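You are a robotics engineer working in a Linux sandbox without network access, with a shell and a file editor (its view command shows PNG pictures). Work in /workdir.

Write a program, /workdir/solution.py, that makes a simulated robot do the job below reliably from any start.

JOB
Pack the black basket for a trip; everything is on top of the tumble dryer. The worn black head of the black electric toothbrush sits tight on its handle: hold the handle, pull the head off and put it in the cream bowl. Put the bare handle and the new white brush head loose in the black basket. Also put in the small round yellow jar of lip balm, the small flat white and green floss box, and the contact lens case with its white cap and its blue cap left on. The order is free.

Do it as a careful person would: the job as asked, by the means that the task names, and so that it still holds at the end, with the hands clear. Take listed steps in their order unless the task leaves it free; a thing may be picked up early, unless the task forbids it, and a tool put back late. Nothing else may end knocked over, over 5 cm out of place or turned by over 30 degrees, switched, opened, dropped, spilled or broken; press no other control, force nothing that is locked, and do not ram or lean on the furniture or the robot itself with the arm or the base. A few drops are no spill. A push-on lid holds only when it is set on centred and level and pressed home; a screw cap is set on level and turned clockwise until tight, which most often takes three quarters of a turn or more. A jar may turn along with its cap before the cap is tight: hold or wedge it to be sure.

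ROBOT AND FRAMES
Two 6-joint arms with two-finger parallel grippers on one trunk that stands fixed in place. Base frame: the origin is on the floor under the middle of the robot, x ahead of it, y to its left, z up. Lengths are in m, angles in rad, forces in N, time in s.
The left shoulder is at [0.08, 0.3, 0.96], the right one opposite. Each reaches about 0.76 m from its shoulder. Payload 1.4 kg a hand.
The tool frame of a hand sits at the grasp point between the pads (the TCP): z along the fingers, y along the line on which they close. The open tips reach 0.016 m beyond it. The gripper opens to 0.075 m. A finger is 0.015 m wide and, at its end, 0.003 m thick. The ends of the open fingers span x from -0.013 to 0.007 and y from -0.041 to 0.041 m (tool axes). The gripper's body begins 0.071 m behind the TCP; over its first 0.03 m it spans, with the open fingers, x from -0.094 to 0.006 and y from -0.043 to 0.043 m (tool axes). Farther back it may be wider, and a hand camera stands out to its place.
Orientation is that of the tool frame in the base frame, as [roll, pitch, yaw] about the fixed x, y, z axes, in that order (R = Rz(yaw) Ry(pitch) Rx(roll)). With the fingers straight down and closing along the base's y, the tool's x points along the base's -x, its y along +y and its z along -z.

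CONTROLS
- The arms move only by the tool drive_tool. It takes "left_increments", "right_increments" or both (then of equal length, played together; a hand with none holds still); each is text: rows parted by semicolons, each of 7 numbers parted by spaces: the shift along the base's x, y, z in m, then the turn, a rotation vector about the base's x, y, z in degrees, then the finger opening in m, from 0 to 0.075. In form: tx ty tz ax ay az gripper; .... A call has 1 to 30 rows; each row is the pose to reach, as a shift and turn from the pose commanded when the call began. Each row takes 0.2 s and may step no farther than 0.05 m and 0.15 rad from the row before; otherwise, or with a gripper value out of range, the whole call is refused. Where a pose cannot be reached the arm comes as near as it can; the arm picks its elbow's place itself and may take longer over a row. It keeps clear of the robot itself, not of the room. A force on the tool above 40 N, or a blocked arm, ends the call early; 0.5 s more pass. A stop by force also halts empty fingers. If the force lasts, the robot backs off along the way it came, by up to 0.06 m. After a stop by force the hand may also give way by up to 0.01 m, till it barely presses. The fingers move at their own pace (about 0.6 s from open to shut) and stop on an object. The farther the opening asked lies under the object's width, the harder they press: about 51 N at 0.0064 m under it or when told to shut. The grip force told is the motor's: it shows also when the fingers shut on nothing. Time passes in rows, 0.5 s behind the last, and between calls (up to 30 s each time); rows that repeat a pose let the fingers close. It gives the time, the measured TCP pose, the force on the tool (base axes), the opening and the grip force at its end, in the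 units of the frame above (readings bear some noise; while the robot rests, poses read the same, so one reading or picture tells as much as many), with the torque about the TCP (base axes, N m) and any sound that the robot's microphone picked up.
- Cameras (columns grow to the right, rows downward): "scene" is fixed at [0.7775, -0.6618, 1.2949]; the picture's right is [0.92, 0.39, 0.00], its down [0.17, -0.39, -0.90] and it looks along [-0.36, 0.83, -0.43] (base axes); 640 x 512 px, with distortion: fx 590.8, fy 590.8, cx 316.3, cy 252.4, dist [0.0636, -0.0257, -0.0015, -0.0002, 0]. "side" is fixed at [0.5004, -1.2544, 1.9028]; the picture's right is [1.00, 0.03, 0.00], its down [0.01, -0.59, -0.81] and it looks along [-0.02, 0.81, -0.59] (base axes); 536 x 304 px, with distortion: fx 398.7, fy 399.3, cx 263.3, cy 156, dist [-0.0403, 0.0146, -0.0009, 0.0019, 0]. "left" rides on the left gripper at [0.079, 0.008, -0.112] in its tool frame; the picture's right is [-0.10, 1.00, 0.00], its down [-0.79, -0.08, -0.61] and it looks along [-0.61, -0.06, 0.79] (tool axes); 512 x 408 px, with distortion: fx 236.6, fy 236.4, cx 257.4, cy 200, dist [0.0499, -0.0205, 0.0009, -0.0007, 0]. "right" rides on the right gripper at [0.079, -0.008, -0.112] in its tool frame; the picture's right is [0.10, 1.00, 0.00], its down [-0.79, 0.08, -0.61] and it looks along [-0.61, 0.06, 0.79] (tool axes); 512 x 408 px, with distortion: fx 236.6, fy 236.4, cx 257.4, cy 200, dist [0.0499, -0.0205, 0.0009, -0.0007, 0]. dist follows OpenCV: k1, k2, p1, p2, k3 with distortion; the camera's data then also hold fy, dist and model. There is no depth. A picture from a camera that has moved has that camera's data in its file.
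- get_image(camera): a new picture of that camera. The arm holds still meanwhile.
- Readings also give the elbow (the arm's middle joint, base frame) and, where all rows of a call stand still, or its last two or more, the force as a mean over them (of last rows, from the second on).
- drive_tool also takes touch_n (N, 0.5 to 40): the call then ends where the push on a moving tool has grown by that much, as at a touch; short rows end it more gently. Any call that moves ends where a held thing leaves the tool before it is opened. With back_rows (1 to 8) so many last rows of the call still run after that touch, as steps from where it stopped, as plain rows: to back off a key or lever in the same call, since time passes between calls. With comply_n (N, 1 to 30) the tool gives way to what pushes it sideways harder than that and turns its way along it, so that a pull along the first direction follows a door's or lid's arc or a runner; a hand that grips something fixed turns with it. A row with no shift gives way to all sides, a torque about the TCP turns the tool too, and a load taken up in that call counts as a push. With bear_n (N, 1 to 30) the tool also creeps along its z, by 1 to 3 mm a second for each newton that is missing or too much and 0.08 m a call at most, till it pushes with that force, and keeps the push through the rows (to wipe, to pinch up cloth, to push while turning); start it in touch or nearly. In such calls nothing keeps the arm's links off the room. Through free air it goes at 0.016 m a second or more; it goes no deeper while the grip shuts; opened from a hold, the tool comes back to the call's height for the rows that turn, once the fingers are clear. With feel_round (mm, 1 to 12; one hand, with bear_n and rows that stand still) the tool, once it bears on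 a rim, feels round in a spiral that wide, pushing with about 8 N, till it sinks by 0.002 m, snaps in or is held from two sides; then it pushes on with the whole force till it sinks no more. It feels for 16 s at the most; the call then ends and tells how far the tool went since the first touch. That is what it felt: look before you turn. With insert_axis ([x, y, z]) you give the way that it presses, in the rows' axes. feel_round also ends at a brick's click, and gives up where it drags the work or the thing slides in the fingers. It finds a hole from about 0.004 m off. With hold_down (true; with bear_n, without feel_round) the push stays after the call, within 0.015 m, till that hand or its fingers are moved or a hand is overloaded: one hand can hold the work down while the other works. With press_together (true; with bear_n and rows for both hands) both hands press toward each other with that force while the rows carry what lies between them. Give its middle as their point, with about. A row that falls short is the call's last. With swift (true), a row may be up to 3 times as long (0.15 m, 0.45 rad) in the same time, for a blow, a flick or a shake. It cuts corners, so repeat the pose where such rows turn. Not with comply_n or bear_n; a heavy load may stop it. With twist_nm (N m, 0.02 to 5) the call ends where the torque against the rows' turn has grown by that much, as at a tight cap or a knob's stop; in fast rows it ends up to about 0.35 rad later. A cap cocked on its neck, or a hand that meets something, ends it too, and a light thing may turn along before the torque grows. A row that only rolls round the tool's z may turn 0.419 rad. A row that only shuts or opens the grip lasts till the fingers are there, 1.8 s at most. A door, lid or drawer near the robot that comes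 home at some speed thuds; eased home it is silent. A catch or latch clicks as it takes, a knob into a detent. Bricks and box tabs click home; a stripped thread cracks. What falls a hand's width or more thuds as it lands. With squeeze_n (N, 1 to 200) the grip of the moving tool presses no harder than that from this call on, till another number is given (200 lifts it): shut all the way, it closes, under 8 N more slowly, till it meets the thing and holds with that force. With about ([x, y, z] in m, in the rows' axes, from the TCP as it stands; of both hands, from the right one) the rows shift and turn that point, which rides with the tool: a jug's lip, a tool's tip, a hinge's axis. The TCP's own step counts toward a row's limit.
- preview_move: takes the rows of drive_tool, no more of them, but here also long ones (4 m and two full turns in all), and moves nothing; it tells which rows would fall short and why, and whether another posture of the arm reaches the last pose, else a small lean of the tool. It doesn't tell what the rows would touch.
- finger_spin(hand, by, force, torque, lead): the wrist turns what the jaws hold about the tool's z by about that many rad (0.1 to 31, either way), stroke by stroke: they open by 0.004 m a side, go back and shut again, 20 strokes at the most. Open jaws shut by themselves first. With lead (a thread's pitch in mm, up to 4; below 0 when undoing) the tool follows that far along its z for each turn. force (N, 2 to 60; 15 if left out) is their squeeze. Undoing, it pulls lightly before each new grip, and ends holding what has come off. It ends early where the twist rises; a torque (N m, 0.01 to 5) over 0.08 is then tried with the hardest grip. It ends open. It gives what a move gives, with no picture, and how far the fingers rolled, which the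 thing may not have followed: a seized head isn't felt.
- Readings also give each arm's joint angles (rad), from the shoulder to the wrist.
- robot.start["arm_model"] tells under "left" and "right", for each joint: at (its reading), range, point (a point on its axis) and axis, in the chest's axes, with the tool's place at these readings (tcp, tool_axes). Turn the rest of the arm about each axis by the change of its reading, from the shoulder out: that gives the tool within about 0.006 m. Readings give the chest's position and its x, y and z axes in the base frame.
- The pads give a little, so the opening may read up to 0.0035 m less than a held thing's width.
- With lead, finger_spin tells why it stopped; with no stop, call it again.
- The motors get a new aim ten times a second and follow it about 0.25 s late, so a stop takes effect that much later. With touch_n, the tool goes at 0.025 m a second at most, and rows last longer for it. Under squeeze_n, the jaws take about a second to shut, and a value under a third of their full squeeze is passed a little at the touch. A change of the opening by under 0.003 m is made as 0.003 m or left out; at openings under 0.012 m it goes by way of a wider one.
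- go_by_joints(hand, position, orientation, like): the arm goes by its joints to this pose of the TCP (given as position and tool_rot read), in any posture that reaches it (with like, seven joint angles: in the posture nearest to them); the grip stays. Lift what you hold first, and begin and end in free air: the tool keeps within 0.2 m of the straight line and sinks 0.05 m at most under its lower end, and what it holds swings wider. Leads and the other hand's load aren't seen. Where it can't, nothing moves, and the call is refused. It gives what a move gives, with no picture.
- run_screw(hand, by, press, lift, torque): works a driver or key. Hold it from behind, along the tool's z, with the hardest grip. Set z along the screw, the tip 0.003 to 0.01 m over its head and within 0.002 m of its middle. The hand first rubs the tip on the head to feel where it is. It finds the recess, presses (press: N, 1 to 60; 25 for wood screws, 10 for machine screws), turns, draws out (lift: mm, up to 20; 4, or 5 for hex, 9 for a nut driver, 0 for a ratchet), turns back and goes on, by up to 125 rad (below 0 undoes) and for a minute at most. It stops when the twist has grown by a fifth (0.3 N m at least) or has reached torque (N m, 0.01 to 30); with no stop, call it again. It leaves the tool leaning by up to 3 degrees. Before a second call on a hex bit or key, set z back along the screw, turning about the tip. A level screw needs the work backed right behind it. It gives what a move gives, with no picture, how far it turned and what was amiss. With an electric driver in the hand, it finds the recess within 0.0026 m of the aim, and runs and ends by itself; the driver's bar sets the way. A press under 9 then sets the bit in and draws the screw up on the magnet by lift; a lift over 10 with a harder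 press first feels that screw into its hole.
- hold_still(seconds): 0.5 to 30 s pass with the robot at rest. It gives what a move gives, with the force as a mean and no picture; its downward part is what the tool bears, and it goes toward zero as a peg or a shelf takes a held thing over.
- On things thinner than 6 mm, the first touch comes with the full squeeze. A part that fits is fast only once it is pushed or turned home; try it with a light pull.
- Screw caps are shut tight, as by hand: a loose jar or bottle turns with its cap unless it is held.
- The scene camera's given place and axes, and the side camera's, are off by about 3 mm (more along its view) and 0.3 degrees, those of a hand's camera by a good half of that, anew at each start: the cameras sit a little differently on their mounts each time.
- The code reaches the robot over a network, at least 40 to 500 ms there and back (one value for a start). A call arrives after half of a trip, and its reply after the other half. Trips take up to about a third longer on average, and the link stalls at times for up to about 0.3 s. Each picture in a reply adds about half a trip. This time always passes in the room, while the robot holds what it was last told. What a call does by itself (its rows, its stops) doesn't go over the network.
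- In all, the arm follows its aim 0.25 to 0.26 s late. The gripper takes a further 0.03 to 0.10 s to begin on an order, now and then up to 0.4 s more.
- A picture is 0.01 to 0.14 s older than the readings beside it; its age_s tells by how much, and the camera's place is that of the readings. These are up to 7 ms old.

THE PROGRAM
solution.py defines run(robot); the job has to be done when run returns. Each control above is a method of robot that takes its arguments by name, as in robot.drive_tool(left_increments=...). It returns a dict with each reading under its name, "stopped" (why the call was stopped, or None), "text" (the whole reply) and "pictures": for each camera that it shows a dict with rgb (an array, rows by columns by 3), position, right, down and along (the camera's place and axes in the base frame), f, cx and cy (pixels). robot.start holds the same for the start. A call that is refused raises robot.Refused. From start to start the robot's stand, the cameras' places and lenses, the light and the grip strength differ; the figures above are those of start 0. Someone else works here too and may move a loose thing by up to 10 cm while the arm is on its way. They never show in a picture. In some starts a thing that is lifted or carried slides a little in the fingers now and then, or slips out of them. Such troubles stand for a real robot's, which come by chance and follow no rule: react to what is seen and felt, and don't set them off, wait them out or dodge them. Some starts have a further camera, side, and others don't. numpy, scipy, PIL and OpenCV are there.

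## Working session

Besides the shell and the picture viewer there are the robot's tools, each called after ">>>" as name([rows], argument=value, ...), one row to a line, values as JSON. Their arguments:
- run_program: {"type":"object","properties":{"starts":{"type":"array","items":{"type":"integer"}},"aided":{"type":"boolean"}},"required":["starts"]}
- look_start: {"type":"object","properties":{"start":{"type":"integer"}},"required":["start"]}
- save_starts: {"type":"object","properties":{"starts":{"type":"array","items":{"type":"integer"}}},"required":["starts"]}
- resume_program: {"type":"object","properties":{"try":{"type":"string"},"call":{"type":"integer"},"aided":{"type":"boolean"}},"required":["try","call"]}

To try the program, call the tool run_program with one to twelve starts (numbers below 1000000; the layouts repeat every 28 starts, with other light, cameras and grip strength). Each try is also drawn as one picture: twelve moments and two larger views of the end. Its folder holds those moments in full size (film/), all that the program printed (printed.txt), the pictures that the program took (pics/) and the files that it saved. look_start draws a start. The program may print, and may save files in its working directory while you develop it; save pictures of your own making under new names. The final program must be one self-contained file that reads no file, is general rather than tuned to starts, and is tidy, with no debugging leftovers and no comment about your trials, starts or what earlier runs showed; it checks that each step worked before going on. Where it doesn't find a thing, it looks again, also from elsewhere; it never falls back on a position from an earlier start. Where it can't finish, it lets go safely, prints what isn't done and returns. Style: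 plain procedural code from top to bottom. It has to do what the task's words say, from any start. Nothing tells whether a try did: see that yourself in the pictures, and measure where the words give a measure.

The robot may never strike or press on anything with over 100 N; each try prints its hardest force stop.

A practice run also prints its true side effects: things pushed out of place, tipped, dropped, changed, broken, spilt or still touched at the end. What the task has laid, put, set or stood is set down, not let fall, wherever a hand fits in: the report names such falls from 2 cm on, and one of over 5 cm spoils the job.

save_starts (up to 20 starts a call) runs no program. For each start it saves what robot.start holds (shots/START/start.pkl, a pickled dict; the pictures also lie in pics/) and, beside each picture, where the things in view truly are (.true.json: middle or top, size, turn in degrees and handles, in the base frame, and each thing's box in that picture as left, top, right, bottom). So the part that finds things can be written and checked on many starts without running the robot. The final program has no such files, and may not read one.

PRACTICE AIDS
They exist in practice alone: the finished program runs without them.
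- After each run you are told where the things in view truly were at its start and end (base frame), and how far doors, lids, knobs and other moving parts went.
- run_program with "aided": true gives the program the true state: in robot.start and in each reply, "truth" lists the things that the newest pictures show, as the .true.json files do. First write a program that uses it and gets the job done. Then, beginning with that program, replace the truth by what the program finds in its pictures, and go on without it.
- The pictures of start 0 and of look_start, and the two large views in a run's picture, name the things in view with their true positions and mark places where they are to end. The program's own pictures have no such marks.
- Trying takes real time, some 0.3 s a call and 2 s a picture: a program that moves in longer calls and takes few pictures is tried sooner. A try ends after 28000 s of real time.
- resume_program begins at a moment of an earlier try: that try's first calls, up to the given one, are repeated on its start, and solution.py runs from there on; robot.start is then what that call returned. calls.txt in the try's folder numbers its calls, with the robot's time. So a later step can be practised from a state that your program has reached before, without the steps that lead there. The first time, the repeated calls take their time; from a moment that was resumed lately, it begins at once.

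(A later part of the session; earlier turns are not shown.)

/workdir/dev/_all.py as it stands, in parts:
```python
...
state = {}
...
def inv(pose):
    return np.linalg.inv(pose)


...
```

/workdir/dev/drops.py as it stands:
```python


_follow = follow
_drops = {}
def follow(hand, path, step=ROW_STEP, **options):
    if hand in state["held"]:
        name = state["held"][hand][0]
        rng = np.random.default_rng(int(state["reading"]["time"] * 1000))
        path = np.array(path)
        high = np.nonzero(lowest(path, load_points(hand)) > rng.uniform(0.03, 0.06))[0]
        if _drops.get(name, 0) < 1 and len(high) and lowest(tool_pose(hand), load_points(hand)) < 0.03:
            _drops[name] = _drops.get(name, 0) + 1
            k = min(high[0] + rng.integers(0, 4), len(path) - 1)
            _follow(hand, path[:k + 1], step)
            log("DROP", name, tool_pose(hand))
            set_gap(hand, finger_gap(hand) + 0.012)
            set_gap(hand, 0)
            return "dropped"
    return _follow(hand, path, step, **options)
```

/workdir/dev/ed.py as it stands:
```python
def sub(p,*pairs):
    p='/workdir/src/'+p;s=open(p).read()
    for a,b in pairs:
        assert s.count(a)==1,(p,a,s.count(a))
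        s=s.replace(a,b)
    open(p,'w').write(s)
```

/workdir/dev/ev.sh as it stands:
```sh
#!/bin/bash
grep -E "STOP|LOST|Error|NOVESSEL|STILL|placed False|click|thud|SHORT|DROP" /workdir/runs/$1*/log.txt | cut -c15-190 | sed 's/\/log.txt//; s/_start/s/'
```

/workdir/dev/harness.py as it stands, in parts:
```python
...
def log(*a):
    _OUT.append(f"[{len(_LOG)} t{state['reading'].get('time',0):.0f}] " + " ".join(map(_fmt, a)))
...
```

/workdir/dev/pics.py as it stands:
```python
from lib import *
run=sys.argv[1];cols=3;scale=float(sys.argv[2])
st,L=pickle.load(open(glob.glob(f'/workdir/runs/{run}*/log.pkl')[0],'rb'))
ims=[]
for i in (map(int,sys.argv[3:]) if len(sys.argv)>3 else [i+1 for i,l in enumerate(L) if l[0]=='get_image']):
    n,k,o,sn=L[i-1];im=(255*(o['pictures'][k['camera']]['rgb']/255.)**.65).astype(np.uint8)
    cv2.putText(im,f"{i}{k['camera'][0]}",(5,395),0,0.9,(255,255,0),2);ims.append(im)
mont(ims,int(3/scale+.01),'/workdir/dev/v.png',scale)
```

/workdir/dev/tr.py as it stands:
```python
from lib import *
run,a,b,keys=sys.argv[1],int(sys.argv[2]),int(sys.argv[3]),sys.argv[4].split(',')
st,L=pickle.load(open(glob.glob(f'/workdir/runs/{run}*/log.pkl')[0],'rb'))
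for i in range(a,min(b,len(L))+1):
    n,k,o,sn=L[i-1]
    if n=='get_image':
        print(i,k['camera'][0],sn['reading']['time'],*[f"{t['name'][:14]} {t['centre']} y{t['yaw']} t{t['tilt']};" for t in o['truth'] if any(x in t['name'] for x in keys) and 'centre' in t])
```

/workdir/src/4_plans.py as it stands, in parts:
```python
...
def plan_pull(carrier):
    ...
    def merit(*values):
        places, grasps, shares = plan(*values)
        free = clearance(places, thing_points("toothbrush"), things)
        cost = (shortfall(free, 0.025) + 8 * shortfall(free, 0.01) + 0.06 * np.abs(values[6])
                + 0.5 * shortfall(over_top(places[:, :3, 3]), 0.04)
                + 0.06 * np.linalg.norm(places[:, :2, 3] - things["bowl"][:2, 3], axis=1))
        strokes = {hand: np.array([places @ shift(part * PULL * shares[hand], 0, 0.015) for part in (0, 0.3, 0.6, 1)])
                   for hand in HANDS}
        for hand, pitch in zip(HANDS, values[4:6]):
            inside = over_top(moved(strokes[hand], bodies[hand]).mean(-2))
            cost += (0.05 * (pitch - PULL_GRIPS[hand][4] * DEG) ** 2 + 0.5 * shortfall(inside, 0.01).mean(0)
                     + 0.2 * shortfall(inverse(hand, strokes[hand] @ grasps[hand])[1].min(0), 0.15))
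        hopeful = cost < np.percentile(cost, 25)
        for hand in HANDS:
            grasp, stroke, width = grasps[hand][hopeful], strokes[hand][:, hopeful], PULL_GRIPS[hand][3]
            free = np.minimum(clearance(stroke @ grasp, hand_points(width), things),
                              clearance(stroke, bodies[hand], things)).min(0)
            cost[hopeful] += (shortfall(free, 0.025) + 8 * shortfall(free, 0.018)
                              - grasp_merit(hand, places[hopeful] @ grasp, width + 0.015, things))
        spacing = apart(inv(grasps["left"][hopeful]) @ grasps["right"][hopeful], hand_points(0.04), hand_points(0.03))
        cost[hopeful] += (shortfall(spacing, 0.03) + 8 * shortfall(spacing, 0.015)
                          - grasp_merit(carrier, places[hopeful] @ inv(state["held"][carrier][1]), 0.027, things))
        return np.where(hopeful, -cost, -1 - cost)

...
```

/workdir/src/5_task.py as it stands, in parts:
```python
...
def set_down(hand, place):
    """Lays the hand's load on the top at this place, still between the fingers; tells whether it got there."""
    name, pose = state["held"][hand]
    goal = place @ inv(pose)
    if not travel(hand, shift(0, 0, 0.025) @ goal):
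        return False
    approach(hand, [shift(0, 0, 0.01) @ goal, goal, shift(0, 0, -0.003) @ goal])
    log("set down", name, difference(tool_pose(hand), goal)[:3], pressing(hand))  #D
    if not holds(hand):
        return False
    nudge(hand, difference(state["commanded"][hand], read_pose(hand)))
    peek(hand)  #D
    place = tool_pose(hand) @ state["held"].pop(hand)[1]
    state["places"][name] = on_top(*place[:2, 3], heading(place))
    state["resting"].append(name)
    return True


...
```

>>> run_program(starts=[25,26,28], aided=true)

```text
start 25: the program ran to its end; ended at 322 s after 221 calls; force stops 0; side effects: none; picture: runs/018_start25/film.png
truly, at the start (base frame, m): electric toothbrush middle [0.506, 0.22, 0.866], turned -90.0 degrees; black brush basket top [0.48, 0.08, 0.853], turned 0.0 degrees; lip balm jar middle [0.54, -0.03, 0.863], turned -90.0 degrees; sealed floss box middle [0.47, 0.32, 0.858], turned -90.0 degrees; contact lens case middle [0.45, -0.04, 0.856], turned 0.0 degrees; new brush head middle [0.519, -0.131, 0.856], turned 0.0 degrees; worn brush head middle [0.389, 0.22, 0.865], turned -90.0 degrees; tumble dryer water tank middle [0.378, 0.308, 0.768], slid to 0.0 (shut 0.0, open 0.2); lather bowl middle [0.6, 0.32, 0.873], turned -90.0 degrees; tumble dryer start button middle [0.304, -0.135, 0.76], slid to -0.0 (shut 0.0, open 0.002); tumble dryer program dial middle [0.296, 0.125, 0.776], turned to 0.0 degrees (shut 0.0, open 315.0); black brush basket middle [0.48, 0.08, 0.895], turned 0.0 degrees; washing machine start button middle [0.324, 0.495, 0.76], slid to -0.0 (shut 0.0, open 0.002); white lens case cap middle [0.434, -0.04, 0.86], turned 0.0 degrees; blue lens case cap middle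 [0.466, -0.04, 0.86], turned 0.0 degrees; blue hand towel middle [0.581, 0.585, 0.858], its own corners [[0.428, 0.484, 0.855], [0.728, 0.484, 0.854], [0.729, 0.492, 0.863], [0.431, 0.493, 0.864]], 58% lying open
truly, at the end (base frame, m): electric toothbrush middle [0.488, 0.093, 0.894], turned 90.0 degrees; black brush basket top [0.48, 0.08, 0.853], turned 0.0 degrees; lip balm jar middle [0.532, 0.094, 0.867], turned -79.0 degrees; new brush head middle [0.443, 0.089, 0.874], turned 102.0 degrees; tumble dryer water tank middle [0.378, 0.308, 0.768], slid to 0.0 (shut 0.0, open 0.2); worn brush head middle [0.594, 0.321, 0.883], turned 51.0 degrees; lather bowl middle [0.601, 0.321, 0.873], turned -90.0 degrees; tumble dryer start button middle [0.304, -0.135, 0.76], slid to -0.0 (shut 0.0, open 0.002); tumble dryer program dial middle [0.296, 0.125, 0.776], turned to 0.0 degrees (shut 0.0, open 315.0); blue lens case cap middle [0.496, 0.102, 0.864], turned 88.0 degrees; black brush basket middle [0.48, 0.08, 0.895], turned 0.0 degrees; white lens case cap middle [0.495, 0.07, 0.864], turned 88.0 degrees; blue hand towel middle [0.581, 0.585, 0.858], its own corners [[0.428, 0.484, 0.855], [0.728, 0.484, 0.854], [0.729, 0.492, 0.863], [0.431, 0.493, 0.864]], 58% lying open
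truly, parts that move: tumble dryer water tank slides from 0 (shut) to 200 (open) mm: 0 at the start, 0 to 0 on the way, 0 at the end; tumble dryer start button slides from 0 (shut) to 2 (open) mm: -0 at the start, -0 to -0 on the way, -0 at the end; tumble dryer program dial turns from 0 (shut) to 315 (open) degrees: 0 at the start, 0 to 0 on the way, 0 at the end; washing machine start button slides from 0 (shut) to 2 (open) mm: -0 at the start, -0 to -0 on the way, -0 at the end; tumble dryer power button slides from 0 (shut) to 2 (open) mm: -0 at the start, -0 to -0 on the way, -0 at the end; toothbrush power button slides from 0 (shut) to 3 (open) mm: -0 at the start, -0 to -0 on the way, -0 at the end

start 26: the program ran to its end; ended at 339 s after 221 calls; force stops 0; side effects: none; picture: runs/018_start26/film.png
truly, at the start (base frame, m): electric toothbrush middle [0.506, 0.17, 0.866], turned -90.0 degrees; black brush basket top [0.48, 0.03, 0.853], turned 0.0 degrees; lip balm jar middle [0.54, -0.08, 0.863], turned -90.0 degrees; sealed floss box middle [0.47, 0.27, 0.858], turned -90.0 degrees; contact lens case middle [0.45, -0.09, 0.856], turned 0.0 degrees; new brush head middle [0.519, -0.181, 0.856], turned 0.0 degrees; tumble dryer water tank middle [0.378, 0.258, 0.768], slid to 0.0 (shut 0.0, open 0.2); worn brush head middle [0.389, 0.17, 0.865], turned -90.0 degrees; tumble dryer start button middle [0.304, -0.185, 0.76], slid to -0.0 (shut 0.0, open 0.002); lather bowl middle [0.6, 0.27, 0.873], turned -90.0 degrees; washing machine start button middle [0.324, 0.445, 0.76], slid to -0.0 (shut 0.0, open 0.002); white lens case cap middle [0.434, -0.09, 0.86], turned 0.0 degrees; blue lens case cap middle [0.466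, -0.09, 0.86], turned 0.0 degrees; tumble dryer program dial middle [0.296, 0.075, 0.776], turned to 0.0 degrees (shut 0.0, open 315.0); tumble dryer power button middle [0.304, -0.08, 0.76], slid to -0.0 (shut 0.0, open 0.002); black brush basket middle [0.48, 0.03, 0.895], turned 0.0 degrees
truly, at the end (base frame, m): electric toothbrush middle [0.483, 0.003, 0.884], turned -90.0 degrees; black brush basket top [0.48, 0.031, 0.853], turned 0.0 degrees; lip balm jar middle [0.531, 0.046, 0.867], turned -82.0 degrees; sealed floss box middle [0.448, 0.025, 0.862], turned -179.0 degrees; contact lens case middle [0.493, 0.033, 0.86], turned 86.0 degrees; new brush head middle [0.458, 0.056, 0.87], turned -56.0 degrees; washing machine start button middle [0.324, 0.445, 0.76], slid to -0.0 (shut 0.0, open 0.002); tumble dryer water tank middle [0.378, 0.258, 0.768], slid to 0.0 (shut 0.0, open 0.2); tumble dryer start button middle [0.304, -0.185, 0.76], slid to -0.0 (shut 0.0, open 0.002); worn brush head middle [0.593, 0.266, 0.881], turned 46.0 degrees; lather bowl middle [0.6, 0.27, 0.873], turned -90.0 degrees; blue hand towel middle [0.581, 0.535, 0.858], its own corners [[0.428, 0.434, 0.855], [0.728, 0.434, 0.854], [0.729, 0.442, 0.863], [0.431, 0.443, 0.864]], 58% lying open; tumble dryer power button middle [0.304, -0.08, 0.76], slid to -0.0 (shut 0.0, open 0.002); tumble dryer program dial middle [0.296, 0.075, 0.776], turned to 0.0 degrees (shut 0.0, open 315.0); blue lens case cap middle [0.494, 0.049, 0.865], turned 86.0 degrees; black brush basket middle [0.48, 0.031, 0.895], turned 0.0 degrees
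truly, parts that move: tumble dryer water tank slides from 0 (shut) to 200 (open) mm: 0 at the start, 0 to 0 on the way, 0 at the end; tumble dryer start button slides from 0 (shut) to 2 (open) mm: -0 at the start, -0 to -0 on the way, -0 at the end; washing machine start button slides from 0 (shut) to 2 (open) mm: -0 at the start, -0 to -0 on the way, -0 at the end; tumble dryer program dial turns from 0 (shut) to 315 (open) degrees: 0 at the start, 0 to 0 on the way, 0 at the end; tumble dryer power button slides from 0 (shut) to 2 (open) mm: -0 at the start, -0 to -0 on the way, -0 at the end; toothbrush power button slides from 0 (shut) to 3 (open) mm: -0 at the start, -0 to -0 on the way, -0 at the end

start 28: the program ran to its end; ended at 373 s after 223 calls; force stops 0; side effects: none; picture: runs/018_start28/film.png
truly, at the start (base frame, m): electric toothbrush middle [0.556, 0.12, 0.866], turned -90.0 degrees; black brush basket top [0.53, -0.02, 0.853], turned 0.0 degrees; lip balm jar middle [0.59, -0.13, 0.863], turned -90.0 degrees; sealed floss box middle [0.52, 0.22, 0.858], turned -90.0 degrees; contact lens case middle [0.5, -0.14, 0.856], turned 0.0 degrees; new brush head middle [0.569, -0.231, 0.856], turned 0.0 degrees; tumble dryer start button middle [0.354, -0.235, 0.76], slid to -0.0 (shut 0.0, open 0.002); tumble dryer water tank middle [0.428, 0.208, 0.768], slid to 0.0 (shut 0.0, open 0.2); washing machine start button middle [0.374, 0.395, 0.76], slid to -0.0 (shut 0.0, open 0.002); white lens case cap middle [0.484, -0.14, 0.86], turned 0.0 degrees; worn brush head middle [0.439, 0.12, 0.865], turned -90.0 degrees; blue lens case cap middle [0.516, -0.14, 0.86], turned 0.0 degrees; tumble dryer power button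 middle [0.354, -0.13, 0.76], slid to -0.0 (shut 0.0, open 0.002); washing machine power button middle [0.374, 0.5, 0.76], slid to -0.0 (shut 0.0, open 0.002); lather bowl middle [0.65, 0.22, 0.873], turned -90.0 degrees; blue hand towel middle [0.631, 0.485, 0.858], its own corners [[0.478, 0.384, 0.855], [0.778, 0.384, 0.854], [0.779, 0.392, 0.863], [0.481, 0.393, 0.864]], 58% lying open
truly, at the end (base frame, m): electric toothbrush middle [0.539, -0.01, 0.898], turned 86.0 degrees; black brush basket top [0.53, -0.022, 0.853], turned 1.0 degrees; lip balm jar middle [0.579, -0.009, 0.867], turned -72.0 degrees; sealed floss box middle [0.52, -0.032, 0.862], turned -178.0 degrees; new brush head middle [0.513, -0.035, 0.89], turned 83.0 degrees; tumble dryer start button middle [0.354, -0.235, 0.76], slid to -0.0 (shut 0.0, open 0.002); tumble dryer water tank middle [0.428, 0.208, 0.768], slid to 0.0 (shut 0.0, open 0.2); tumble dryer power button middle [0.354, -0.13, 0.76], slid to -0.0 (shut 0.0, open 0.002); blue hand towel middle [0.631, 0.485, 0.858], its own corners [[0.478, 0.384, 0.855], [0.778, 0.384, 0.854], [0.779, 0.392, 0.863], [0.481, 0.393, 0.864]], 58% lying open; washing machine program dial middle [0.366, 0.655, 0.776], turned to 0.0 degrees (shut 0.0, open 315.0); worn brush head middle [0.654, 0.223, 0.882], turned 173.0 degrees; lather bowl middle [0.65, 0.22, 0.873], turned -90.0 degrees; black brush basket middle [0.53, -0.022, 0.895], turned 1.0 degrees; tumble dryer program dial middle [0.346, 0.025, 0.776], turned to 0.0 degrees (shut 0.0, open 315.0)
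truly, parts that move: tumble dryer start button slides from 0 (shut) to 2 (open) mm: -0 at the start, -0 to -0 on the way, -0 at the end; tumble dryer water tank slides from 0 (shut) to 200 (open) mm: 0 at the start, 0 to 0 on the way, 0 at the end; washing machine start button slides from 0 (shut) to 2 (open) mm: -0 at the start, -0 to -0 on the way, -0 at the end; tumble dryer power button slides from 0 (shut) to 2 (open) mm: -0 at the start, -0 to -0 on the way, -0 at the end; washing machine power button slides from 0 (shut) to 2 (open) mm: -0 at the start, -0 to -0 on the way, -0 at the end; tumble dryer program dial turns from 0 (shut) to 315 (open) degrees: 0 at the start, 0 to 0 on the way, 0 at the end; washing machine program dial turns from 0 (shut) to 315 (open) degrees: 0 at the start, 0 to 0 on the way, 0 at the end; toothbrush power button slides from 0 (shut) to 3 (open) mm: -0 at the start, -0 to -0 on the way, -0 at the end
```

```bash
cd /workdir; dev/ev.sh 018; for s in 25 26 28; do echo == $s; awk '/pull plan/{f=1} f' runs/018_start$s/log.txt | grep -E "plan|down|gap|placed|travel|pull.*True" | cut -c1-130 | head -22; done
```

```text
== 25
[131 t201] pull plan -0.0696 [0.3944,-0.1068] [-60.,38.,24.,-1.] 0.6559
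[131 t201] travel right 22 margin 0.0044 top 0.9652
[135 t212] set down toothbrush [-0.0014,-0.001,-0.0047] 0.0146
[141 t216] down True 0.0001 miss [0.0004,-0.0001,-0.0002] [2.6, 0.2, 1.9] press 0.0021
[144 t218] gap 0.0272 52.5
[144 t218] travel left 19 margin 0.0030 top 1.019
[149 t226] down True 0.0036 miss [-0.0003,-0.0006,-0.0036] [-4.1, 7.5, 5.5] press 0.0068
[152 t228] gap 0.0102 53.3
[159 t236] pull [-0.072,-0.003,0.006,0.001,-0.019,-0.006] [0.042,-0.003,0.008,0.007,0.007,-0.015] 0.0100 0.0270 True
[159 t236] plan worn head left merit -0.0722 [-0.0034,-0.0013,0.0091] [37.,22.,-14.,9.] 0.0196
[159 t236] travel left 26 margin 0.0023 top 0.9732
[168 t250] placed True <0.006,0.004,0.035|39,22,-14> miss [-0.0011,-0.0001,-0.0016] [1.5, 0.0, 1.5] 0.0064
[176 t256] travel left 15 margin 0.0030 top 1.02
[177 t260] travel right 25 margin 0.0011 top 0.9113
[182 t269] set down handle [-0.0051,-0.0024,-0.0015] 0.0145
[188 t274] down True -0.0007 miss [-0.0026,-0.0028,0.0005] [-6.2, -3.5, 3.1] press 0.0062
[191 t276] gap 0.0270 52.7
[191 t276] plan handle right merit -0.0845 [-0.0023,0.0087,0.0146] [-42.,29.,10.,25.] 0.0095
[191 t276] travel right 19 margin 0.0030 top 1.015
[199 t289] placed True <-0.005,0.011,0.057|-0,30,11> miss [-0.0017,-0.0032,-0.008] [5.7, 6.4, 5.8] 0.0117
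[207 t296] travel left 7 margin 0.0100 top 1.04
[209 t298] travel left 8 margin 0.0100 top 1.042
== 26
[133 t211] pull plan -0.0755 [0.3857,-0.1641] [-65.,38.,28.,1.] 0.9850
[133 t211] travel right 23 margin 0.0017 top 1.005
[137 t222] set down toothbrush [-0.0021,-0.0025,-0.0044] 0.0145
[143 t227] down True 0.0019 miss [-0.0016,-0.0006,-0.0017] [2.5, -0.4, 0.0] press -0.0010
[146 t229] gap 0.0273 59.1
[146 t229] travel left 20 margin 0.0015 top 1.02
[151 t238] down True 0.0017 miss [0.0003,-0.0019,-0.0018] [-5.0, 7.5, 2.8] press 0.0058
[154 t240] gap 0.0101 58.9
[161 t250] pull [-0.111,-0.002,0.007,0.006,-0.023,-0.002] [0.,-0.003,0.006,-0.016,0.006,-0.01] 0.0097 0.0269 True
[161 t250] plan worn head left merit -0.0712 [-0.0026,-0.0026,0.0086] [39.,22.,-16.,9.] 0.0042
[161 t250] travel left 22 margin 0.0030 top 0.9445
[168 t262] placed True <0.006,0.002,0.033|36,22,-16> miss [-0.0004,0.0004,-0.] [-8.9, 0.8, -1.3] 0.0032
[176 t268] travel left 16 margin 0.0030 top 1.02
[177 t272] travel right 22 margin 0.0013 top 0.9114
[182 t283] set down handle [-0.0097,-0.0033,-0.0057] 0.0251
[188 t289] down True 0.0000 miss [-0.0021,-0.0018,-0.0001] [-4.1, 0.3, 3.0] press 0.0071
[191 t291] gap 0.0269 58.7
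[191 t291] plan handle right merit -0.0699 [-0.0049,0.0092,0.0199] [-36.,20.,9.,7.] 0.0162
[191 t291] travel right 17 margin 0.0018 top 0.9868
[199 t304] placed True <-0.008,0.009,0.050|1,20,9> miss [-0.001,-0.0005,-0.007] [-7.1, -6.1, 2.1] 0.0137
[207 t311] travel left 7 margin 0.0100 top 1.04
[209 t314] travel left 8 margin 0.0100 top 1.043
== 28
[135 t228] pull plan -0.0602 [0.4107,0.1502] [-105.,24.,39.,-3.] 0.0000
[135 t228] travel right 26 margin -0.0027 top 1.006
[140 t244] set down toothbrush [0.0009,0.0005,-0.0065] 0.0031
[146 t250] down True 0.0029 miss [-0.0025,-0.002,-0.0027] [5.0, 6.1, 0.9] press 0.0013
[149 t253] gap 0.0274 51.1
[149 t253] travel left 19 margin 0.0063 top 1.02
[154 t262] down True 0.0012 miss [-0.002,-0.002,-0.0012] [2.0, 1.6, 6.8] press 0.0097
[157 t265] gap 0.0097 51.2
[163 t275] pull [0.006,-0.004,0.001,-0.019,-0.019,0.004] [0.094,-0.003,0.004,-0.003,0.025,0.006] 0.0097 0.0274 True
[163 t275] plan worn head left merit -0.0856 [0.0002,0.0013,0.0237] [56.,45.,-14.,0.] 0.0154
[163 t275] travel left 29 margin 0.0007 top 0.9326
[172 t294] placed True <0.006,0.007,0.048|47,45,-14> miss [-0.0019,-0.0001,-0.0021] [-0.5, 0.2, 1.5] 0.0079
[180 t301] travel left 18 margin 0.0014 top 1.02
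[181 t306] travel right 12 margin 0.0001 top 0.8943
[185 t312] set down handle [-0.0038,-0.0022,-0.0038] 0.0109
[190 t318] down True 0.0054 miss [-0.0013,-0.0016,-0.0045] [2.1, 2.3, 1.2] press 0.0075
[193 t320] gap 0.0270 51.3
[193 t320] plan handle right merit -0.0874 [0.0046,0.012,0.0244] [-27.,36.,11.,9.] 0.0169
[193 t320] travel right 16 margin 0.0004 top 0.9824
[201 t334] placed True <-0.002,0.013,0.061|4,37,11> miss [-0.0039,-0.0031,-0.0092] [-5.3, -4.1, 2.4] 0.0162
[209 t342] travel left 7 margin 0.0100 top 1.04
[211 t345] travel left 8 margin 0.0100 top 1.043
```

View /workdir/runs/018_start28/film.png

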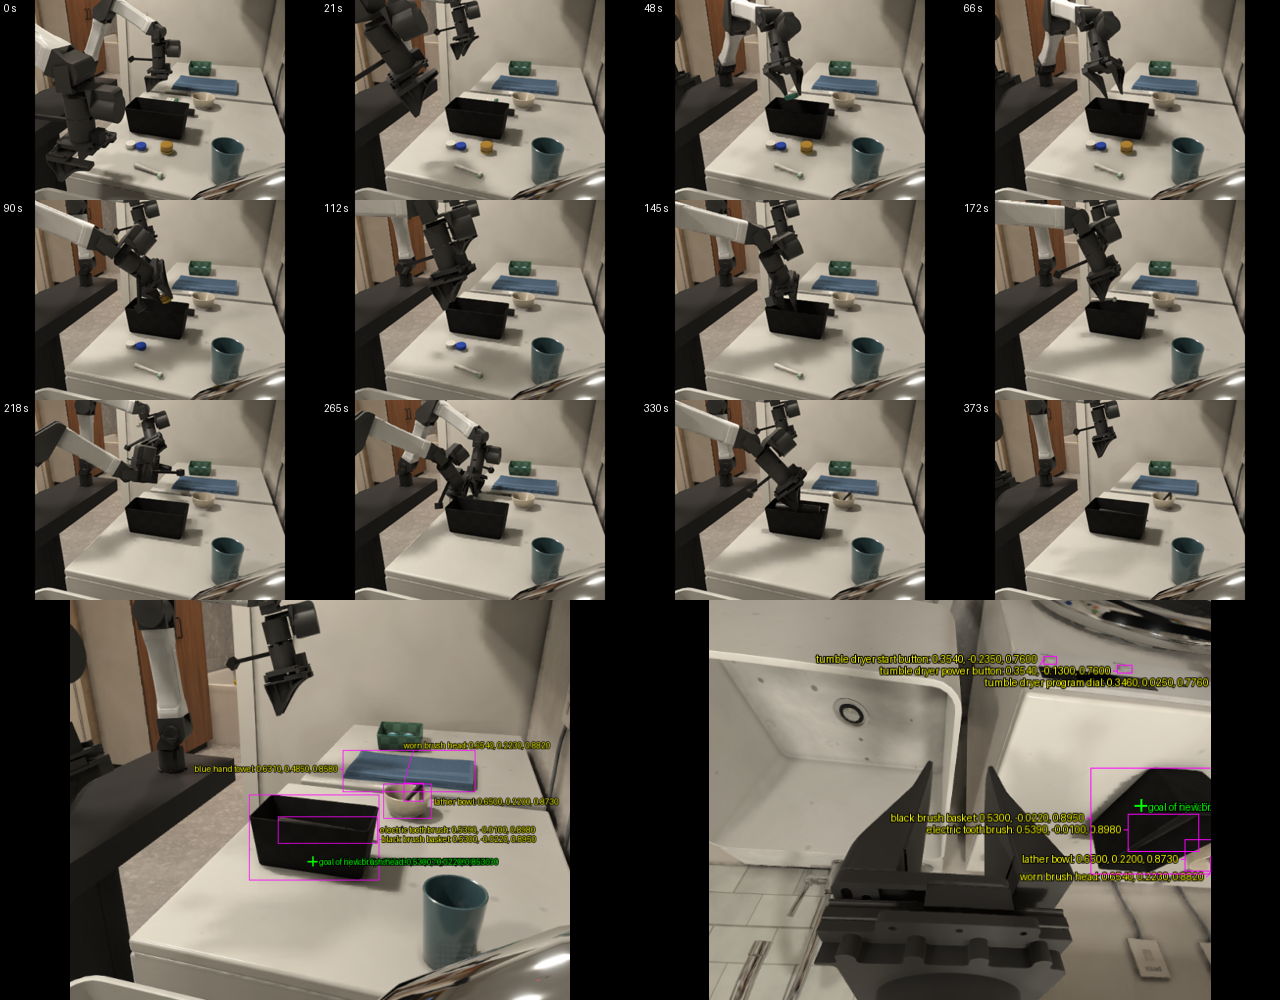

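```bash
cd /workdir/dev; python - <<'E'
from ed import sub
sub('4_plans.py',('+ 0.06 * np.linalg.norm(places[:, :2, 3] - things["bowl"]','+ 0.14 * np.linalg.norm(places[:, :2, 3] - things["bowl"]'))
sub('5_task.py',('log("set down", name, ','log("set down", name, inv(state["places"]["basket"]) @ place, '))
s=open('drops.py').read()
open('drops2.py','w').write(s.replace('_drops = {}','_drops = dict.fromkeys(("floss", "lip balm", "lens case", "new head", "toothbrush"), 1)'))
E
cd ..; python dev/build.py dev/drops2.py
```

```text
1696 lines
```

>>> run_program(starts=[29,30,31], aided=true)

```text
start 29: the program ran to its end; ended at 366 s after 233 calls; force stops 0; side effects: none; picture: runs/019_start29/film.png
truly, at the start (base frame, m): electric toothbrush middle [0.506, 0.22, 0.866], turned -90.0 degrees; black brush basket top [0.48, 0.08, 0.853], turned 0.0 degrees; lip balm jar middle [0.54, -0.03, 0.863], turned -90.0 degrees; sealed floss box middle [0.47, 0.32, 0.858], turned -90.0 degrees; contact lens case middle [0.45, -0.04, 0.856], turned 0.0 degrees; new brush head middle [0.519, -0.131, 0.856], turned 0.0 degrees; worn brush head middle [0.389, 0.22, 0.865], turned -90.0 degrees; tumble dryer water tank middle [0.378, 0.308, 0.768], slid to 0.0 (shut 0.0, open 0.2); lather bowl middle [0.6, 0.32, 0.873], turned -90.0 degrees; tumble dryer program dial middle [0.296, 0.125, 0.776], turned to 0.0 degrees (shut 0.0, open 315.0); black brush basket middle [0.48, 0.08, 0.895], turned 0.0 degrees; washing machine start button middle [0.324, 0.495, 0.76], slid to -0.0 (shut 0.0, open 0.002); white lens case cap middle [0.434, -0.04, 0.86], turned 0.0 degrees; blue lens case cap middle [0.466, -0.04, 0.86], turned 0.0 degrees; blue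 hand towel middle [0.581, 0.585, 0.858], its own corners [[0.428, 0.484, 0.855], [0.728, 0.484, 0.854], [0.729, 0.492, 0.863], [0.431, 0.493, 0.864]], 58% lying open; tooth mug middle [0.7, -0.1, 0.898], turned -90.0 degrees
truly, at the end (base frame, m): electric toothbrush middle [0.47, 0.096, 0.893], turned 81.0 degrees; black brush basket top [0.48, 0.08, 0.853], turned 0.0 degrees; lip balm jar middle [0.531, 0.098, 0.867], turned -79.0 degrees; sealed floss box middle [0.446, 0.075, 0.862], turned -179.0 degrees; new brush head middle [0.451, 0.081, 0.877], turned -31.0 degrees; tumble dryer water tank middle [0.378, 0.308, 0.768], slid to 0.0 (shut 0.0, open 0.2); lather bowl middle [0.6, 0.32, 0.873], turned -90.0 degrees; tumble dryer start button middle [0.304, -0.135, 0.76], slid to -0.0 (shut 0.0, open 0.002); tumble dryer program dial middle [0.296, 0.125, 0.776], turned to 0.0 degrees (shut 0.0, open 315.0); blue lens case cap middle [0.491, 0.097, 0.864], turned 87.0 degrees; black brush basket middle [0.48, 0.08, 0.895], turned 0.0 degrees; white lens case cap middle [0.49, 0.065, 0.864], turned 87.0 degrees; blue hand towel middle [0.581, 0.585, 0.858], its own corners [[0.428, 0.484, 0.855], [0.728, 0.484, 0.854], [0.729, 0.492, 0.863], [0.431, 0.493, 0.864]], 58% lying open; tumble dryer power button middle [0.304, -0.03, 0.76], slid to -0.0 (shut 0.0, open 0.002)
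truly, parts that move: tumble dryer water tank slides from 0 (shut) to 200 (open) mm: 0 at the start, 0 to 0 on the way, 0 at the end; tumble dryer program dial turns from 0 (shut) to 315 (open) degrees: 0 at the start, 0 to 0 on the way, 0 at the end; washing machine start button slides from 0 (shut) to 2 (open) mm: -0 at the start, -0 to -0 on the way, -0 at the end; tumble dryer power button slides from 0 (shut) to 2 (open) mm: -0 at the start, -0 to -0 on the way, -0 at the end; toothbrush power button slides from 0 (shut) to 3 (open) mm: -0 at the start, -0 to -0 on the way, -0 at the end; tumble dryer start button slides from 0 (shut) to 2 (open) mm: -0 at the start, -0 to -0 on the way, -0 at the end; washing machine power button slides from 0 (shut) to 2 (open) mm: -0 at the start, -0 to -0 on the way, -0 at the end
Not done: the worn head is not known to be in the bowl.

start 30: the program ran to its end; ended at 374 s after 240 calls; force stops 0; side effects: none; picture: runs/019_start30/film.png
truly, at the start (base frame, m): electric toothbrush middle [0.506, 0.17, 0.866], turned -90.0 degrees; lip balm jar middle [0.54, -0.08, 0.863], turned -90.0 degrees; sealed floss box middle [0.47, 0.27, 0.858], turned -90.0 degrees; contact lens case middle [0.45, -0.09, 0.856], turned 0.0 degrees; new brush head middle [0.519, -0.181, 0.856], turned 0.0 degrees; tumble dryer water tank middle [0.378, 0.258, 0.768], slid to 0.0 (shut 0.0, open 0.2); worn brush head middle [0.389, 0.17, 0.865], turned -90.0 degrees; tumble dryer start button middle [0.304, -0.185, 0.76], slid to -0.0 (shut 0.0, open 0.002); lather bowl middle [0.6, 0.27, 0.873], turned -90.0 degrees; washing machine start button middle [0.324, 0.445, 0.76], slid to -0.0 (shut 0.0, open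 0.002); white lens case cap middle [0.434, -0.09, 0.86], turned 0.0 degrees; blue lens case cap middle [0.466, -0.09, 0.86], turned 0.0 degrees; tumble dryer program dial middle [0.296, 0.075, 0.776], turned to 0.0 degrees (shut 0.0, open 315.0); black brush basket middle [0.48, 0.03, 0.895], turned 0.0 degrees; blue hand towel middle [0.581, 0.535, 0.858], its own corners [[0.428, 0.434, 0.855], [0.728, 0.434, 0.854], [0.729, 0.442, 0.863], [0.431, 0.443, 0.864]], 58% lying open; tooth mug middle [0.7, -0.15, 0.898], turned -90.0 degrees
truly, at the end (base frame, m): electric toothbrush middle [0.49, 0.0, 0.884], turned -91.0 degrees; black brush basket top [0.479, 0.027, 0.853], turned 1.0 degrees; lip balm jar middle [0.528, 0.042, 0.867], turned -71.0 degrees; sealed floss box middle [0.444, 0.018, 0.862], turned -178.0 degrees; new brush head middle [0.453, 0.056, 0.87], turned -81.0 degrees; tumble dryer water tank middle [0.378, 0.258, 0.768], slid to 0.0 (shut 0.0, open 0.2); tumble dryer start button middle [0.304, -0.185, 0.76], slid to -0.0 (shut 0.0, open 0.002); lather bowl middle [0.6, 0.27, 0.873], turned -90.0 degrees; worn brush head middle [0.61, 0.27, 0.882], turned 118.0 degrees; blue hand towel middle [0.581, 0.535, 0.858], its own corners [[0.428, 0.434, 0.855], [0.728, 0.434, 0.854], [0.729, 0.442, 0.863], [0.431, 0.443, 0.864]], 58% lying open; tumble dryer program dial middle [0.296, 0.075, 0.776], turned to 0.0 degrees (shut 0.0, open 315.0); tumble dryer power button middle [0.304, -0.08, 0.76], slid to -0.0 (shut 0.0, open 0.002); blue lens case cap middle [0.492, 0.046, 0.865], turned 89.0 degrees; black brush basket middle [0.479, 0.027, 0.895], turned 1.0 degrees; white lens case cap middle [0.491, 0.014, 0.864], turned 89.0 degrees;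 tooth mug middle [0.7, -0.15, 0.898], turned -90.0 degrees
truly, parts that move: tumble dryer water tank slides from 0 (shut) to 200 (open) mm: 0 at the start, 0 to 0 on the way, 0 at the end; tumble dryer start button slides from 0 (shut) to 2 (open) mm: -0 at the start, -0 to -0 on the way, -0 at the end; washing machine start button slides from 0 (shut) to 2 (open) mm: -0 at the start, -0 to -0 on the way, -0 at the end; tumble dryer program dial turns from 0 (shut) to 315 (open) degrees: 0 at the start, 0 to 0 on the way, 0 at the end; washing machine program dial turns from 0 (shut) to 315 (open) degrees: 0 at the start, 0 to 0 on the way, 0 at the end; toothbrush power button slides from 0 (shut) to 3 (open) mm: -0 at the start, -0 to -0 on the way, -0 at the end; tumble dryer door turns from 0 (shut) to 130 (open) degrees: 0 at the start, 0 to 0 on the way, 0 at the end; washing machine power button slides from 0 (shut) to 2 (open) mm: -0 at the start, -0 to -0 on the way, -0 at the end

start 31: the program ran to its end; ended at 367 s after 219 calls; force stops 0; side effects: right basket was pushed out of place; picture: runs/019_start31/film.png
truly, at the start (base frame, m): electric toothbrush middle [0.556, 0.12, 0.866], turned -90.0 degrees; black brush basket top [0.53, -0.02, 0.853], turned 0.0 degrees; lip balm jar middle [0.59, -0.13, 0.863], turned -90.0 degrees; sealed floss box middle [0.52, 0.22, 0.858], turned -90.0 degrees; contact lens case middle [0.5, -0.14, 0.856], turned 0.0 degrees; new brush head middle [0.569, -0.231, 0.856], turned 0.0 degrees; tumble dryer start button middle [0.354, -0.235, 0.76], slid to -0.0 (shut 0.0, open 0.002); tumble dryer water tank middle [0.428, 0.208, 0.768], slid to 0.0 (shut 0.0, open 0.2);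 washing machine start button middle [0.374, 0.395, 0.76], slid to -0.0 (shut 0.0, open 0.002); white lens case cap middle [0.484, -0.14, 0.86], turned 0.0 degrees; worn brush head middle [0.439, 0.12, 0.865], turned -90.0 degrees; blue lens case cap middle [0.516, -0.14, 0.86], turned 0.0 degrees; tumble dryer power button middle [0.354, -0.13, 0.76], slid to -0.0 (shut 0.0, open 0.002); washing machine power button middle [0.374, 0.5, 0.76], slid to -0.0 (shut 0.0, open 0.002); lather bowl middle [0.65, 0.22, 0.873], turned -90.0 degrees; blue hand towel middle [0.631, 0.485, 0.858], its own corners [[0.478, 0.384, 0.855], [0.778, 0.384, 0.854], [0.779, 0.392, 0.863], [0.481, 0.393, 0.864]], 58% lying open
truly, at the end (base frame, m): electric toothbrush middle [0.527, -0.015, 0.864], turned 77.0 degrees; black brush basket top [0.622, -0.095, 0.853], turned 16.0 degrees; lip balm jar middle [0.666, -0.063, 0.867], turned -50.0 degrees; sealed floss box middle [0.604, -0.11, 0.862], turned -165.0 degrees; new brush head middle [0.598, -0.096, 0.876], turned 96.0 degrees; tumble dryer start button middle [0.354, -0.235, 0.76], slid to -0.0 (shut 0.0, open 0.002); worn brush head middle [0.602, 0.286, 0.857], turned 21.0 degrees; tumble dryer power button middle [0.354, -0.13, 0.76], slid to -0.0 (shut 0.0, open 0.002); blue hand towel middle [0.631, 0.485, 0.858], its own corners [[0.478, 0.384, 0.855], [0.778, 0.384, 0.854], [0.779, 0.392, 0.863], [0.481, 0.393, 0.864]], 58% lying open; lather bowl middle [0.65, 0.22, 0.873], turned -90.0 degrees; black brush basket middle [0.622, -0.095, 0.895], turned 16.0 degrees; blue lens case cap middle [0.629, -0.069, 0.864], turned 109.0 degrees; toothbrush power button middle [0.559, -0.011, 0.855], slid to -0.0 (shut 0.0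, open 0.003)
truly, parts that move: tumble dryer start button slides from 0 (shut) to 2 (open) mm: -0 at the start, -0 to -0 on the way, -0 at the end; tumble dryer water tank slides from 0 (shut) to 200 (open) mm: 0 at the start, 0 to 0 on the way, 0 at the end; washing machine start button slides from 0 (shut) to 2 (open) mm: -0 at the start, -0 to -0 on the way, -0 at the end; tumble dryer power button slides from 0 (shut) to 2 (open) mm: -0 at the start, -0 to -0 on the way, -0 at the end; washing machine power button slides from 0 (shut) to 2 (open) mm: -0 at the start, -0 to -0 on the way, -0 at the end; tumble dryer program dial turns from 0 (shut) to 315 (open) degrees: 0 at the start, 0 to 0 on the way, 0 at the end; toothbrush power button slides from 0 (shut) to 3 (open) mm: -0 at the start, -0 to -0 on the way, -0 at the end; washing machine program dial turns from 0 (shut) to 315 (open) degrees: 0 at the start, 0 to 0 on the way, 0 at the end
Not done: the new head is not known to be in the basket.
Not done: the worn head is not known to be in the bowl.
```

```bash
cd /workdir; dev/ev.sh 019; awk '/pull plan/{f=1} f' runs/019_start31/log.txt | cut -c1-150 | head -75
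```

```text
019s29:[162 t247] DROP worn head <0.298,0.053,0.916|-59,42,-0>
019s29:[163 t247] HEARD heard: thud, thud, thud
019s29:[165 t251] LOST worn head <0.299,0.053,0.917|-59,42,-1>
019s29:[183 t282] DROP handle <0.415,-0.142,0.918|121,29,1>
019s29:[184 t282] HEARD heard: click
019s29:[186 t285] LOST handle <0.416,-0.141,0.923|121,29,1>
019s29:[211 t333] placed False <-0.010,0.016,0.057|4,27,13> miss [-0.001,-0.0042,-0.0094] [-9.5, -8.6, 2.1] 0.0209
019s30:[160 t251] DROP worn head <0.374,0.299,0.928|-102,21,-3>
019s30:[163 t254] LOST worn head <0.374,0.298,0.930|-102,21,-3>
019s30:[191 t297] DROP handle <0.333,0.080,0.940|78,34,-9>
019s30:[194 t300] LOST handle <0.334,0.082,0.944|78,35,-9>
019s31:[163 t268] DROP worn head <0.542,0.233,0.925|-34,35,14>
019s31:[164 t268] HEARD heard: thud
019s31:[166 t271] LOST worn head <0.543,0.232,0.926|-34,35,14>
019s31:[175 t285] SHORT left hand out of reach, approached as far as the arm can: row 9 (row 9: the arm would meet the other arm; short by 0.006
019s31:[181 t296] SHORT left hand out of reach, approached as far as the arm can: row 17 (row 17: the arm would meet the other arm; short by 0.0
019s31:[183 t301] SHORT left hand out of reach, approached as far as the arm can: row 3 (row 3: the arm would meet the other arm; short by 0.025
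019s31:[184 t303] SHORT left hand out of reach, approached as far as the arm can: row 3 (row 3: the arm would meet the other arm; short by 0.024
019s31:[185 t307] SHORT right hand out of reach, approached as far as the arm can: row 1 (row 1: the arm would meet the other arm; short by 0.01
019s31:[185 t310] DROP handle <0.382,0.048,0.886|69,42,-6>
019s31:[189 t314] SHORT right hand out of reach, approached as far as the arm can: row 1 (row 1: the arm would meet the other arm; short by 0.01
019s31:[191 t316] SHORT right hand out of reach, approached as far as the arm can: row 1 (row 1: the arm would meet the other arm; short by 0.01
019s31:[192 t318] SHORT right hand out of reach, approached as far as the arm can: row 1 (row 1: the arm would meet the other arm; short by 0.01
019s31:[193 t319] SHORT right hand out of reach, approached as far as the arm can: row 1 (row 1: the arm would meet the other arm; short by 0.01
019s31:[194 t320] SHORT right hand out of reach, approached as far as the arm can: row 1 (row 1: the arm would meet the other arm; short by 0.01
019s31:[195 t320] SHORT right hand out of reach, approached as far as the arm can: row 1 (row 1: the arm would meet the other arm; short by 0.01
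019s31:[199 t326] SHORT right hand out of reach, approached as far as the arm can: row 1 (row 1: the arm can't take that pose from this posture;
019s31:[219 t366] STILL OUT new head (0.634,0.314,0.850|-2,t0)
[133 t216] pull plan -0.0745 [0.4303,0.1601] [-112.,19.,40.,-5.] 0.0121
[133 t216] travel right 26 margin 0.0014 top 1.007
[138 t232] set down toothbrush (-0.102,0.181,0.000|-112,t0) [0.0004,-0.0011,-0.0077] 0.0147
[140 t232] peek right  |baske 3,0,0 |bowl 10,6 ||held tooth 4,3,2 y-178 t1/90 foot0.852
[144 t238] down True 0.0037 miss [-0.0013,-0.0003,-0.0034] [-1.9, -1.9, 1.0] press 0.0035
[146 t239] peek right  |baske 3,0,0 |bowl 10,6
[147 t240] gap 0.0270 60.4
[147 t240] grasp toothbrush left <0.469,0.261,0.867|-111,19,0>
[147 t240] travel left 20 margin 0.0076 top 1.019
[149 t245] look left  |baske 2,0,0 |tooth -2,2,152
[152 t249] down True -0.0010 miss [-0.0006,0.0009,0.0008] [4.9, 1.1, 1.4] press -0.0016
[154 t250] peek left  |baske 2,0,0 |bowl 10,6
[155 t252] gap 0.0097 60.2
[157 t254] pull [0.008,-0.002,0.004,-0.009,-0.02,-0.002] [0.012,-0.001,0.003,0.007,0.02,-0.005] 0.0097 0.0270 False
[158 t256] pull [0.02,-0.004,0.005,-0.02,-0.066,-0.004] [0.026,-0.003,0.003,0.011,0.036,-0.003] 0.0095 0.0270 False
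[159 t257] pull [0.032,-0.005,0.006,-0.026,-0.108,-0.007] [0.039,-0.004,0.006,0.016,0.063,0.007] 0.0095 0.0270 False
[160 t259] pull [0.041,-0.005,0.008,-0.026,-0.145,-0.008] [0.05,-0.004,0.011,0.021,0.094,0.013] 0.0095 0.0270 False
[161 t260] pull [0.052,-0.005,0.013,-0.024,-0.183,-0.012] [0.062,-0.004,0.019,0.03,0.134,0.019] 0.0095 0.0270 False
[162 t260] HEARD heard: pop
[162 t262] pull [0.003,-0.002,0.007,-0.005,-0.018,0.014] [0.111,-0.002,0.006,0.003,0.034,0.01] 0.0095 0.0270 True
[162 t262] plan worn head left merit -0.0814 [0.0014,-0.0007,0.0204] [-3.,45.,3.,7.] 0.0114
[162 t262] travel left 19 margin 0.0009 top 0.9411
[163 t268] DROP worn head <0.542,0.233,0.925|-34,35,14>
[164 t268] HEARD heard: thud
[166 t271] LOST worn head <0.543,0.232,0.926|-34,35,14>
[166 t271] travel left 11 margin 0.0100 top 0.9947
[168 t274] look left  |baske 2,0,0 |bowl -1,6 ||held handl 2,-1,2 y100 t7/102 foot0.849
[168 t274] travel left 10 margin 0.0100 top 1.04
[170 t278] look left  |bowl 3,3 ||held handl 3,-1,3 y99 t7/102 foot0.849
[170 t278] travel left 8 margin 0.0100 top 1.041
[172 t282] look left  |baske 2,0,0 |bowl -0,1 ||held handl 2,-1,3 y99 t7/102 foot0.849
[172 t282] travel left 10 margin 0.0100 top 1.01
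[174 t285] look left  |baske 2,1,0 |bowl 2,4 ||held handl 2,-0,3 y99 t7/102 foot0.849
[174 t285] travel left 10 margin 0.0030 top 1.04
[175 t285] SHORT left hand out of reach, approached as far as the arm can: row 9 (row 9: the arm would meet the other arm; short by 0.006
[176 t288] look left  |baske 2,1,1 ||held handl 2,-0,3 y99 t7/102 foot0.849
[176 t288] travel left 11 margin 0.0030 top 1.039
[178 t292] look left  |baske 2,1,1 |bowl -4,4 ||held handl 2,-1,2 y99 t7/102 foot0.849
[178 t292] travel left 11 margin 0.0100 top 1.004
[180 t296] look left  |baske 2,1,1 |bowl 3,2 ||held handl 2,-1,1 y99 t7/102 foot0.849
[180 t296] travel left 19 margin 0.0030 top 1.09
[181 t296] SHORT left hand out of reach, approached as far as the arm can: row 17 (row 17: the arm would meet the other arm; short by 0.0
[182 t301] look left  |bowl -8,-3 ||held handl 2,-1,1 y99 t7/102 foot0.849
[182 t301] travel left 14 margin 0.0006 top 1.064
[183 t301] SHORT left hand out of reach, approached as far as the arm can: row 3 (row 3: the arm would meet the other arm; short by 0.025
[183 t303] travel right 21 margin -0.0210 top 0.9910
[183 t303] travel left 14 margin 0.0007 top 1.064
[184 t303] SHORT left hand out of reach, approached as far as the arm can: row 3 (row 3: the arm would meet the other arm; short by 0.024
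[184 t307] plan handle right merit -0.0858 [0.0023,-0.0105,0.023] [-43.,45.,-0.,20.] 0.0071
[184 t307] travel right 21 margin -0.0082 top 0.9913
[185 t307] SHORT right hand out of reach, approached as far as the arm can: row 1 (row 1: the arm would meet the other arm; short by 0.01
[185 t310] DROP handle <0.382,0.048,0.886|69,42,-6>
[188 t314] travel right 21 margin -0.0082 top 0.9913
[189 t314] SHORT right hand out of reach, approached as far as the arm can: row 1 (row 1: the arm would meet the other arm; short by 0.01
[190 t316] look right  |baske 2,1,0 |bowl -4,-4 ||held handl -2,-4,16 y-177 t8/90 foot0.849
[191 t316] SHORT right hand out of reach, approached as far as the arm can: row 1 (row 1: the arm would meet the other arm; short by 0.01
[192 t318] SHORT right hand out of reach, approached as far as the arm can: row 1 (row 1: the arm would meet the other arm; short by 0.01
[193 t319] SHORT right hand out of reach, approached as far as the arm can: row 1 (row 1: the arm would meet the other arm; short by 0.01
[194 t320] SHORT right hand out of reach, approached as far as the arm can: row 1 (row 1: the arm would meet the other arm; short by 0.01
[195 t320] SHORT right hand out of reach, approached as far as the arm can: row 1 (row 1: the arm would meet the other arm; short by 0.01
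[196 t325] placed True <-0.014,-0.007,0.046|-11,43,-1> miss [0.0092,-0.0022,0.0038] [-9.4, -7.5, -2.7] -0.0038
[197 t325] peek right  |baske -90,75,-16 |bowl -4,-4 ||held handl -2,-3,16 y-172 t8/89 foot0.859
[199 t326] SHORT right hand out of reach, approached as far as the arm can: row 1 (row 1: the arm can't take that pose from this posture;
[205 t334] peek right  |baske -90,75,-16 |bowl -4,-4
[205 t334] travel left 11 margin 0.0030 top 1.063
[207 t338] look left  |bowl 1,4
[207 t338] travel left 8 margin 0.0100 top 1.038
[209 t342] look left  |baske 5,-7,-1 |bowl 1,0
[209 t342] travel left 10 margin 0.0100 top 1.008
[211 t346] look left  |baske 5,-3,-0 |bowl 5,2 |new h 36,410,82
[211 t346] travel left 10 margin 0.0100 top 1.02
[212 t350] travel right 16 margin 0.0100 top 1.04
[214 t354] look right  |baske 3,-1,-0
[214 t354] travel right 8 margin 0.0100 top 1.047
[216 t358] look right  |baske 3,1,-0 |mug 6,5
```

```bash
cd /workdir/dev; cat v2.py; python pics.py 019_start31 0.8 168 170 172 174 178 211; python tr.py 019_start31 168 168 worn
```

```text
from lib import *
S.log=lambda *a:0
np.set_printoptions(suppress=True,linewidth=160,precision=2)
ims=[]
for arg in sys.argv[1:]:
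    run,i,name=arg.split(':');i=int(i)
    st,L=pickle.load(open(glob.glob(f'/workdir/runs/{run}*/log.pkl')[0],'rb'))
    S.begin(types.SimpleNamespace(start=st));n,k,o,sn=L[i-1];S.state.update(sn);h=k['camera']
    v=S.make_view(h,o['pictures'][h]);S.state['trace']=[];ok=S.sight_basket(v)
    if ok: v['seen'].append('basket')
    known=S.state['places'].get(name);poses=[]
    if name!='basket':
        S.state['trace']=[];E=S.spot(v,name,known) if known is not None else None
        if E is None: E=S.spot(v,name)
        tr=sorted(S.state['trace'],key=lambda t:-t[-1])[:2];poses=[(name,S.on_top(*t[1])) for t in tr[:1]]
        print(arg,'found' if E is not None else 'MISS','share %.2f'%(S.in_sight(v,name,known) if known is not None else -1),*[t[1:] for t in tr])
    else: print(arg,ok,S.state['trace']);poses=[(name,known)]
    im=show(v,poses,1.0);hid=S.out_of_sight(v,name);im[hid&~cv2.erode(hid.astype(np.uint8),np.ones((3,3))).astype(bool)]=(0,255,255)
    ims.append(im)
mont(ims,3,'/workdir/dev/v.png')
168 l 274.1 worn brush hea [0.602, 0.286, 0.857] y21.0 t92;
```

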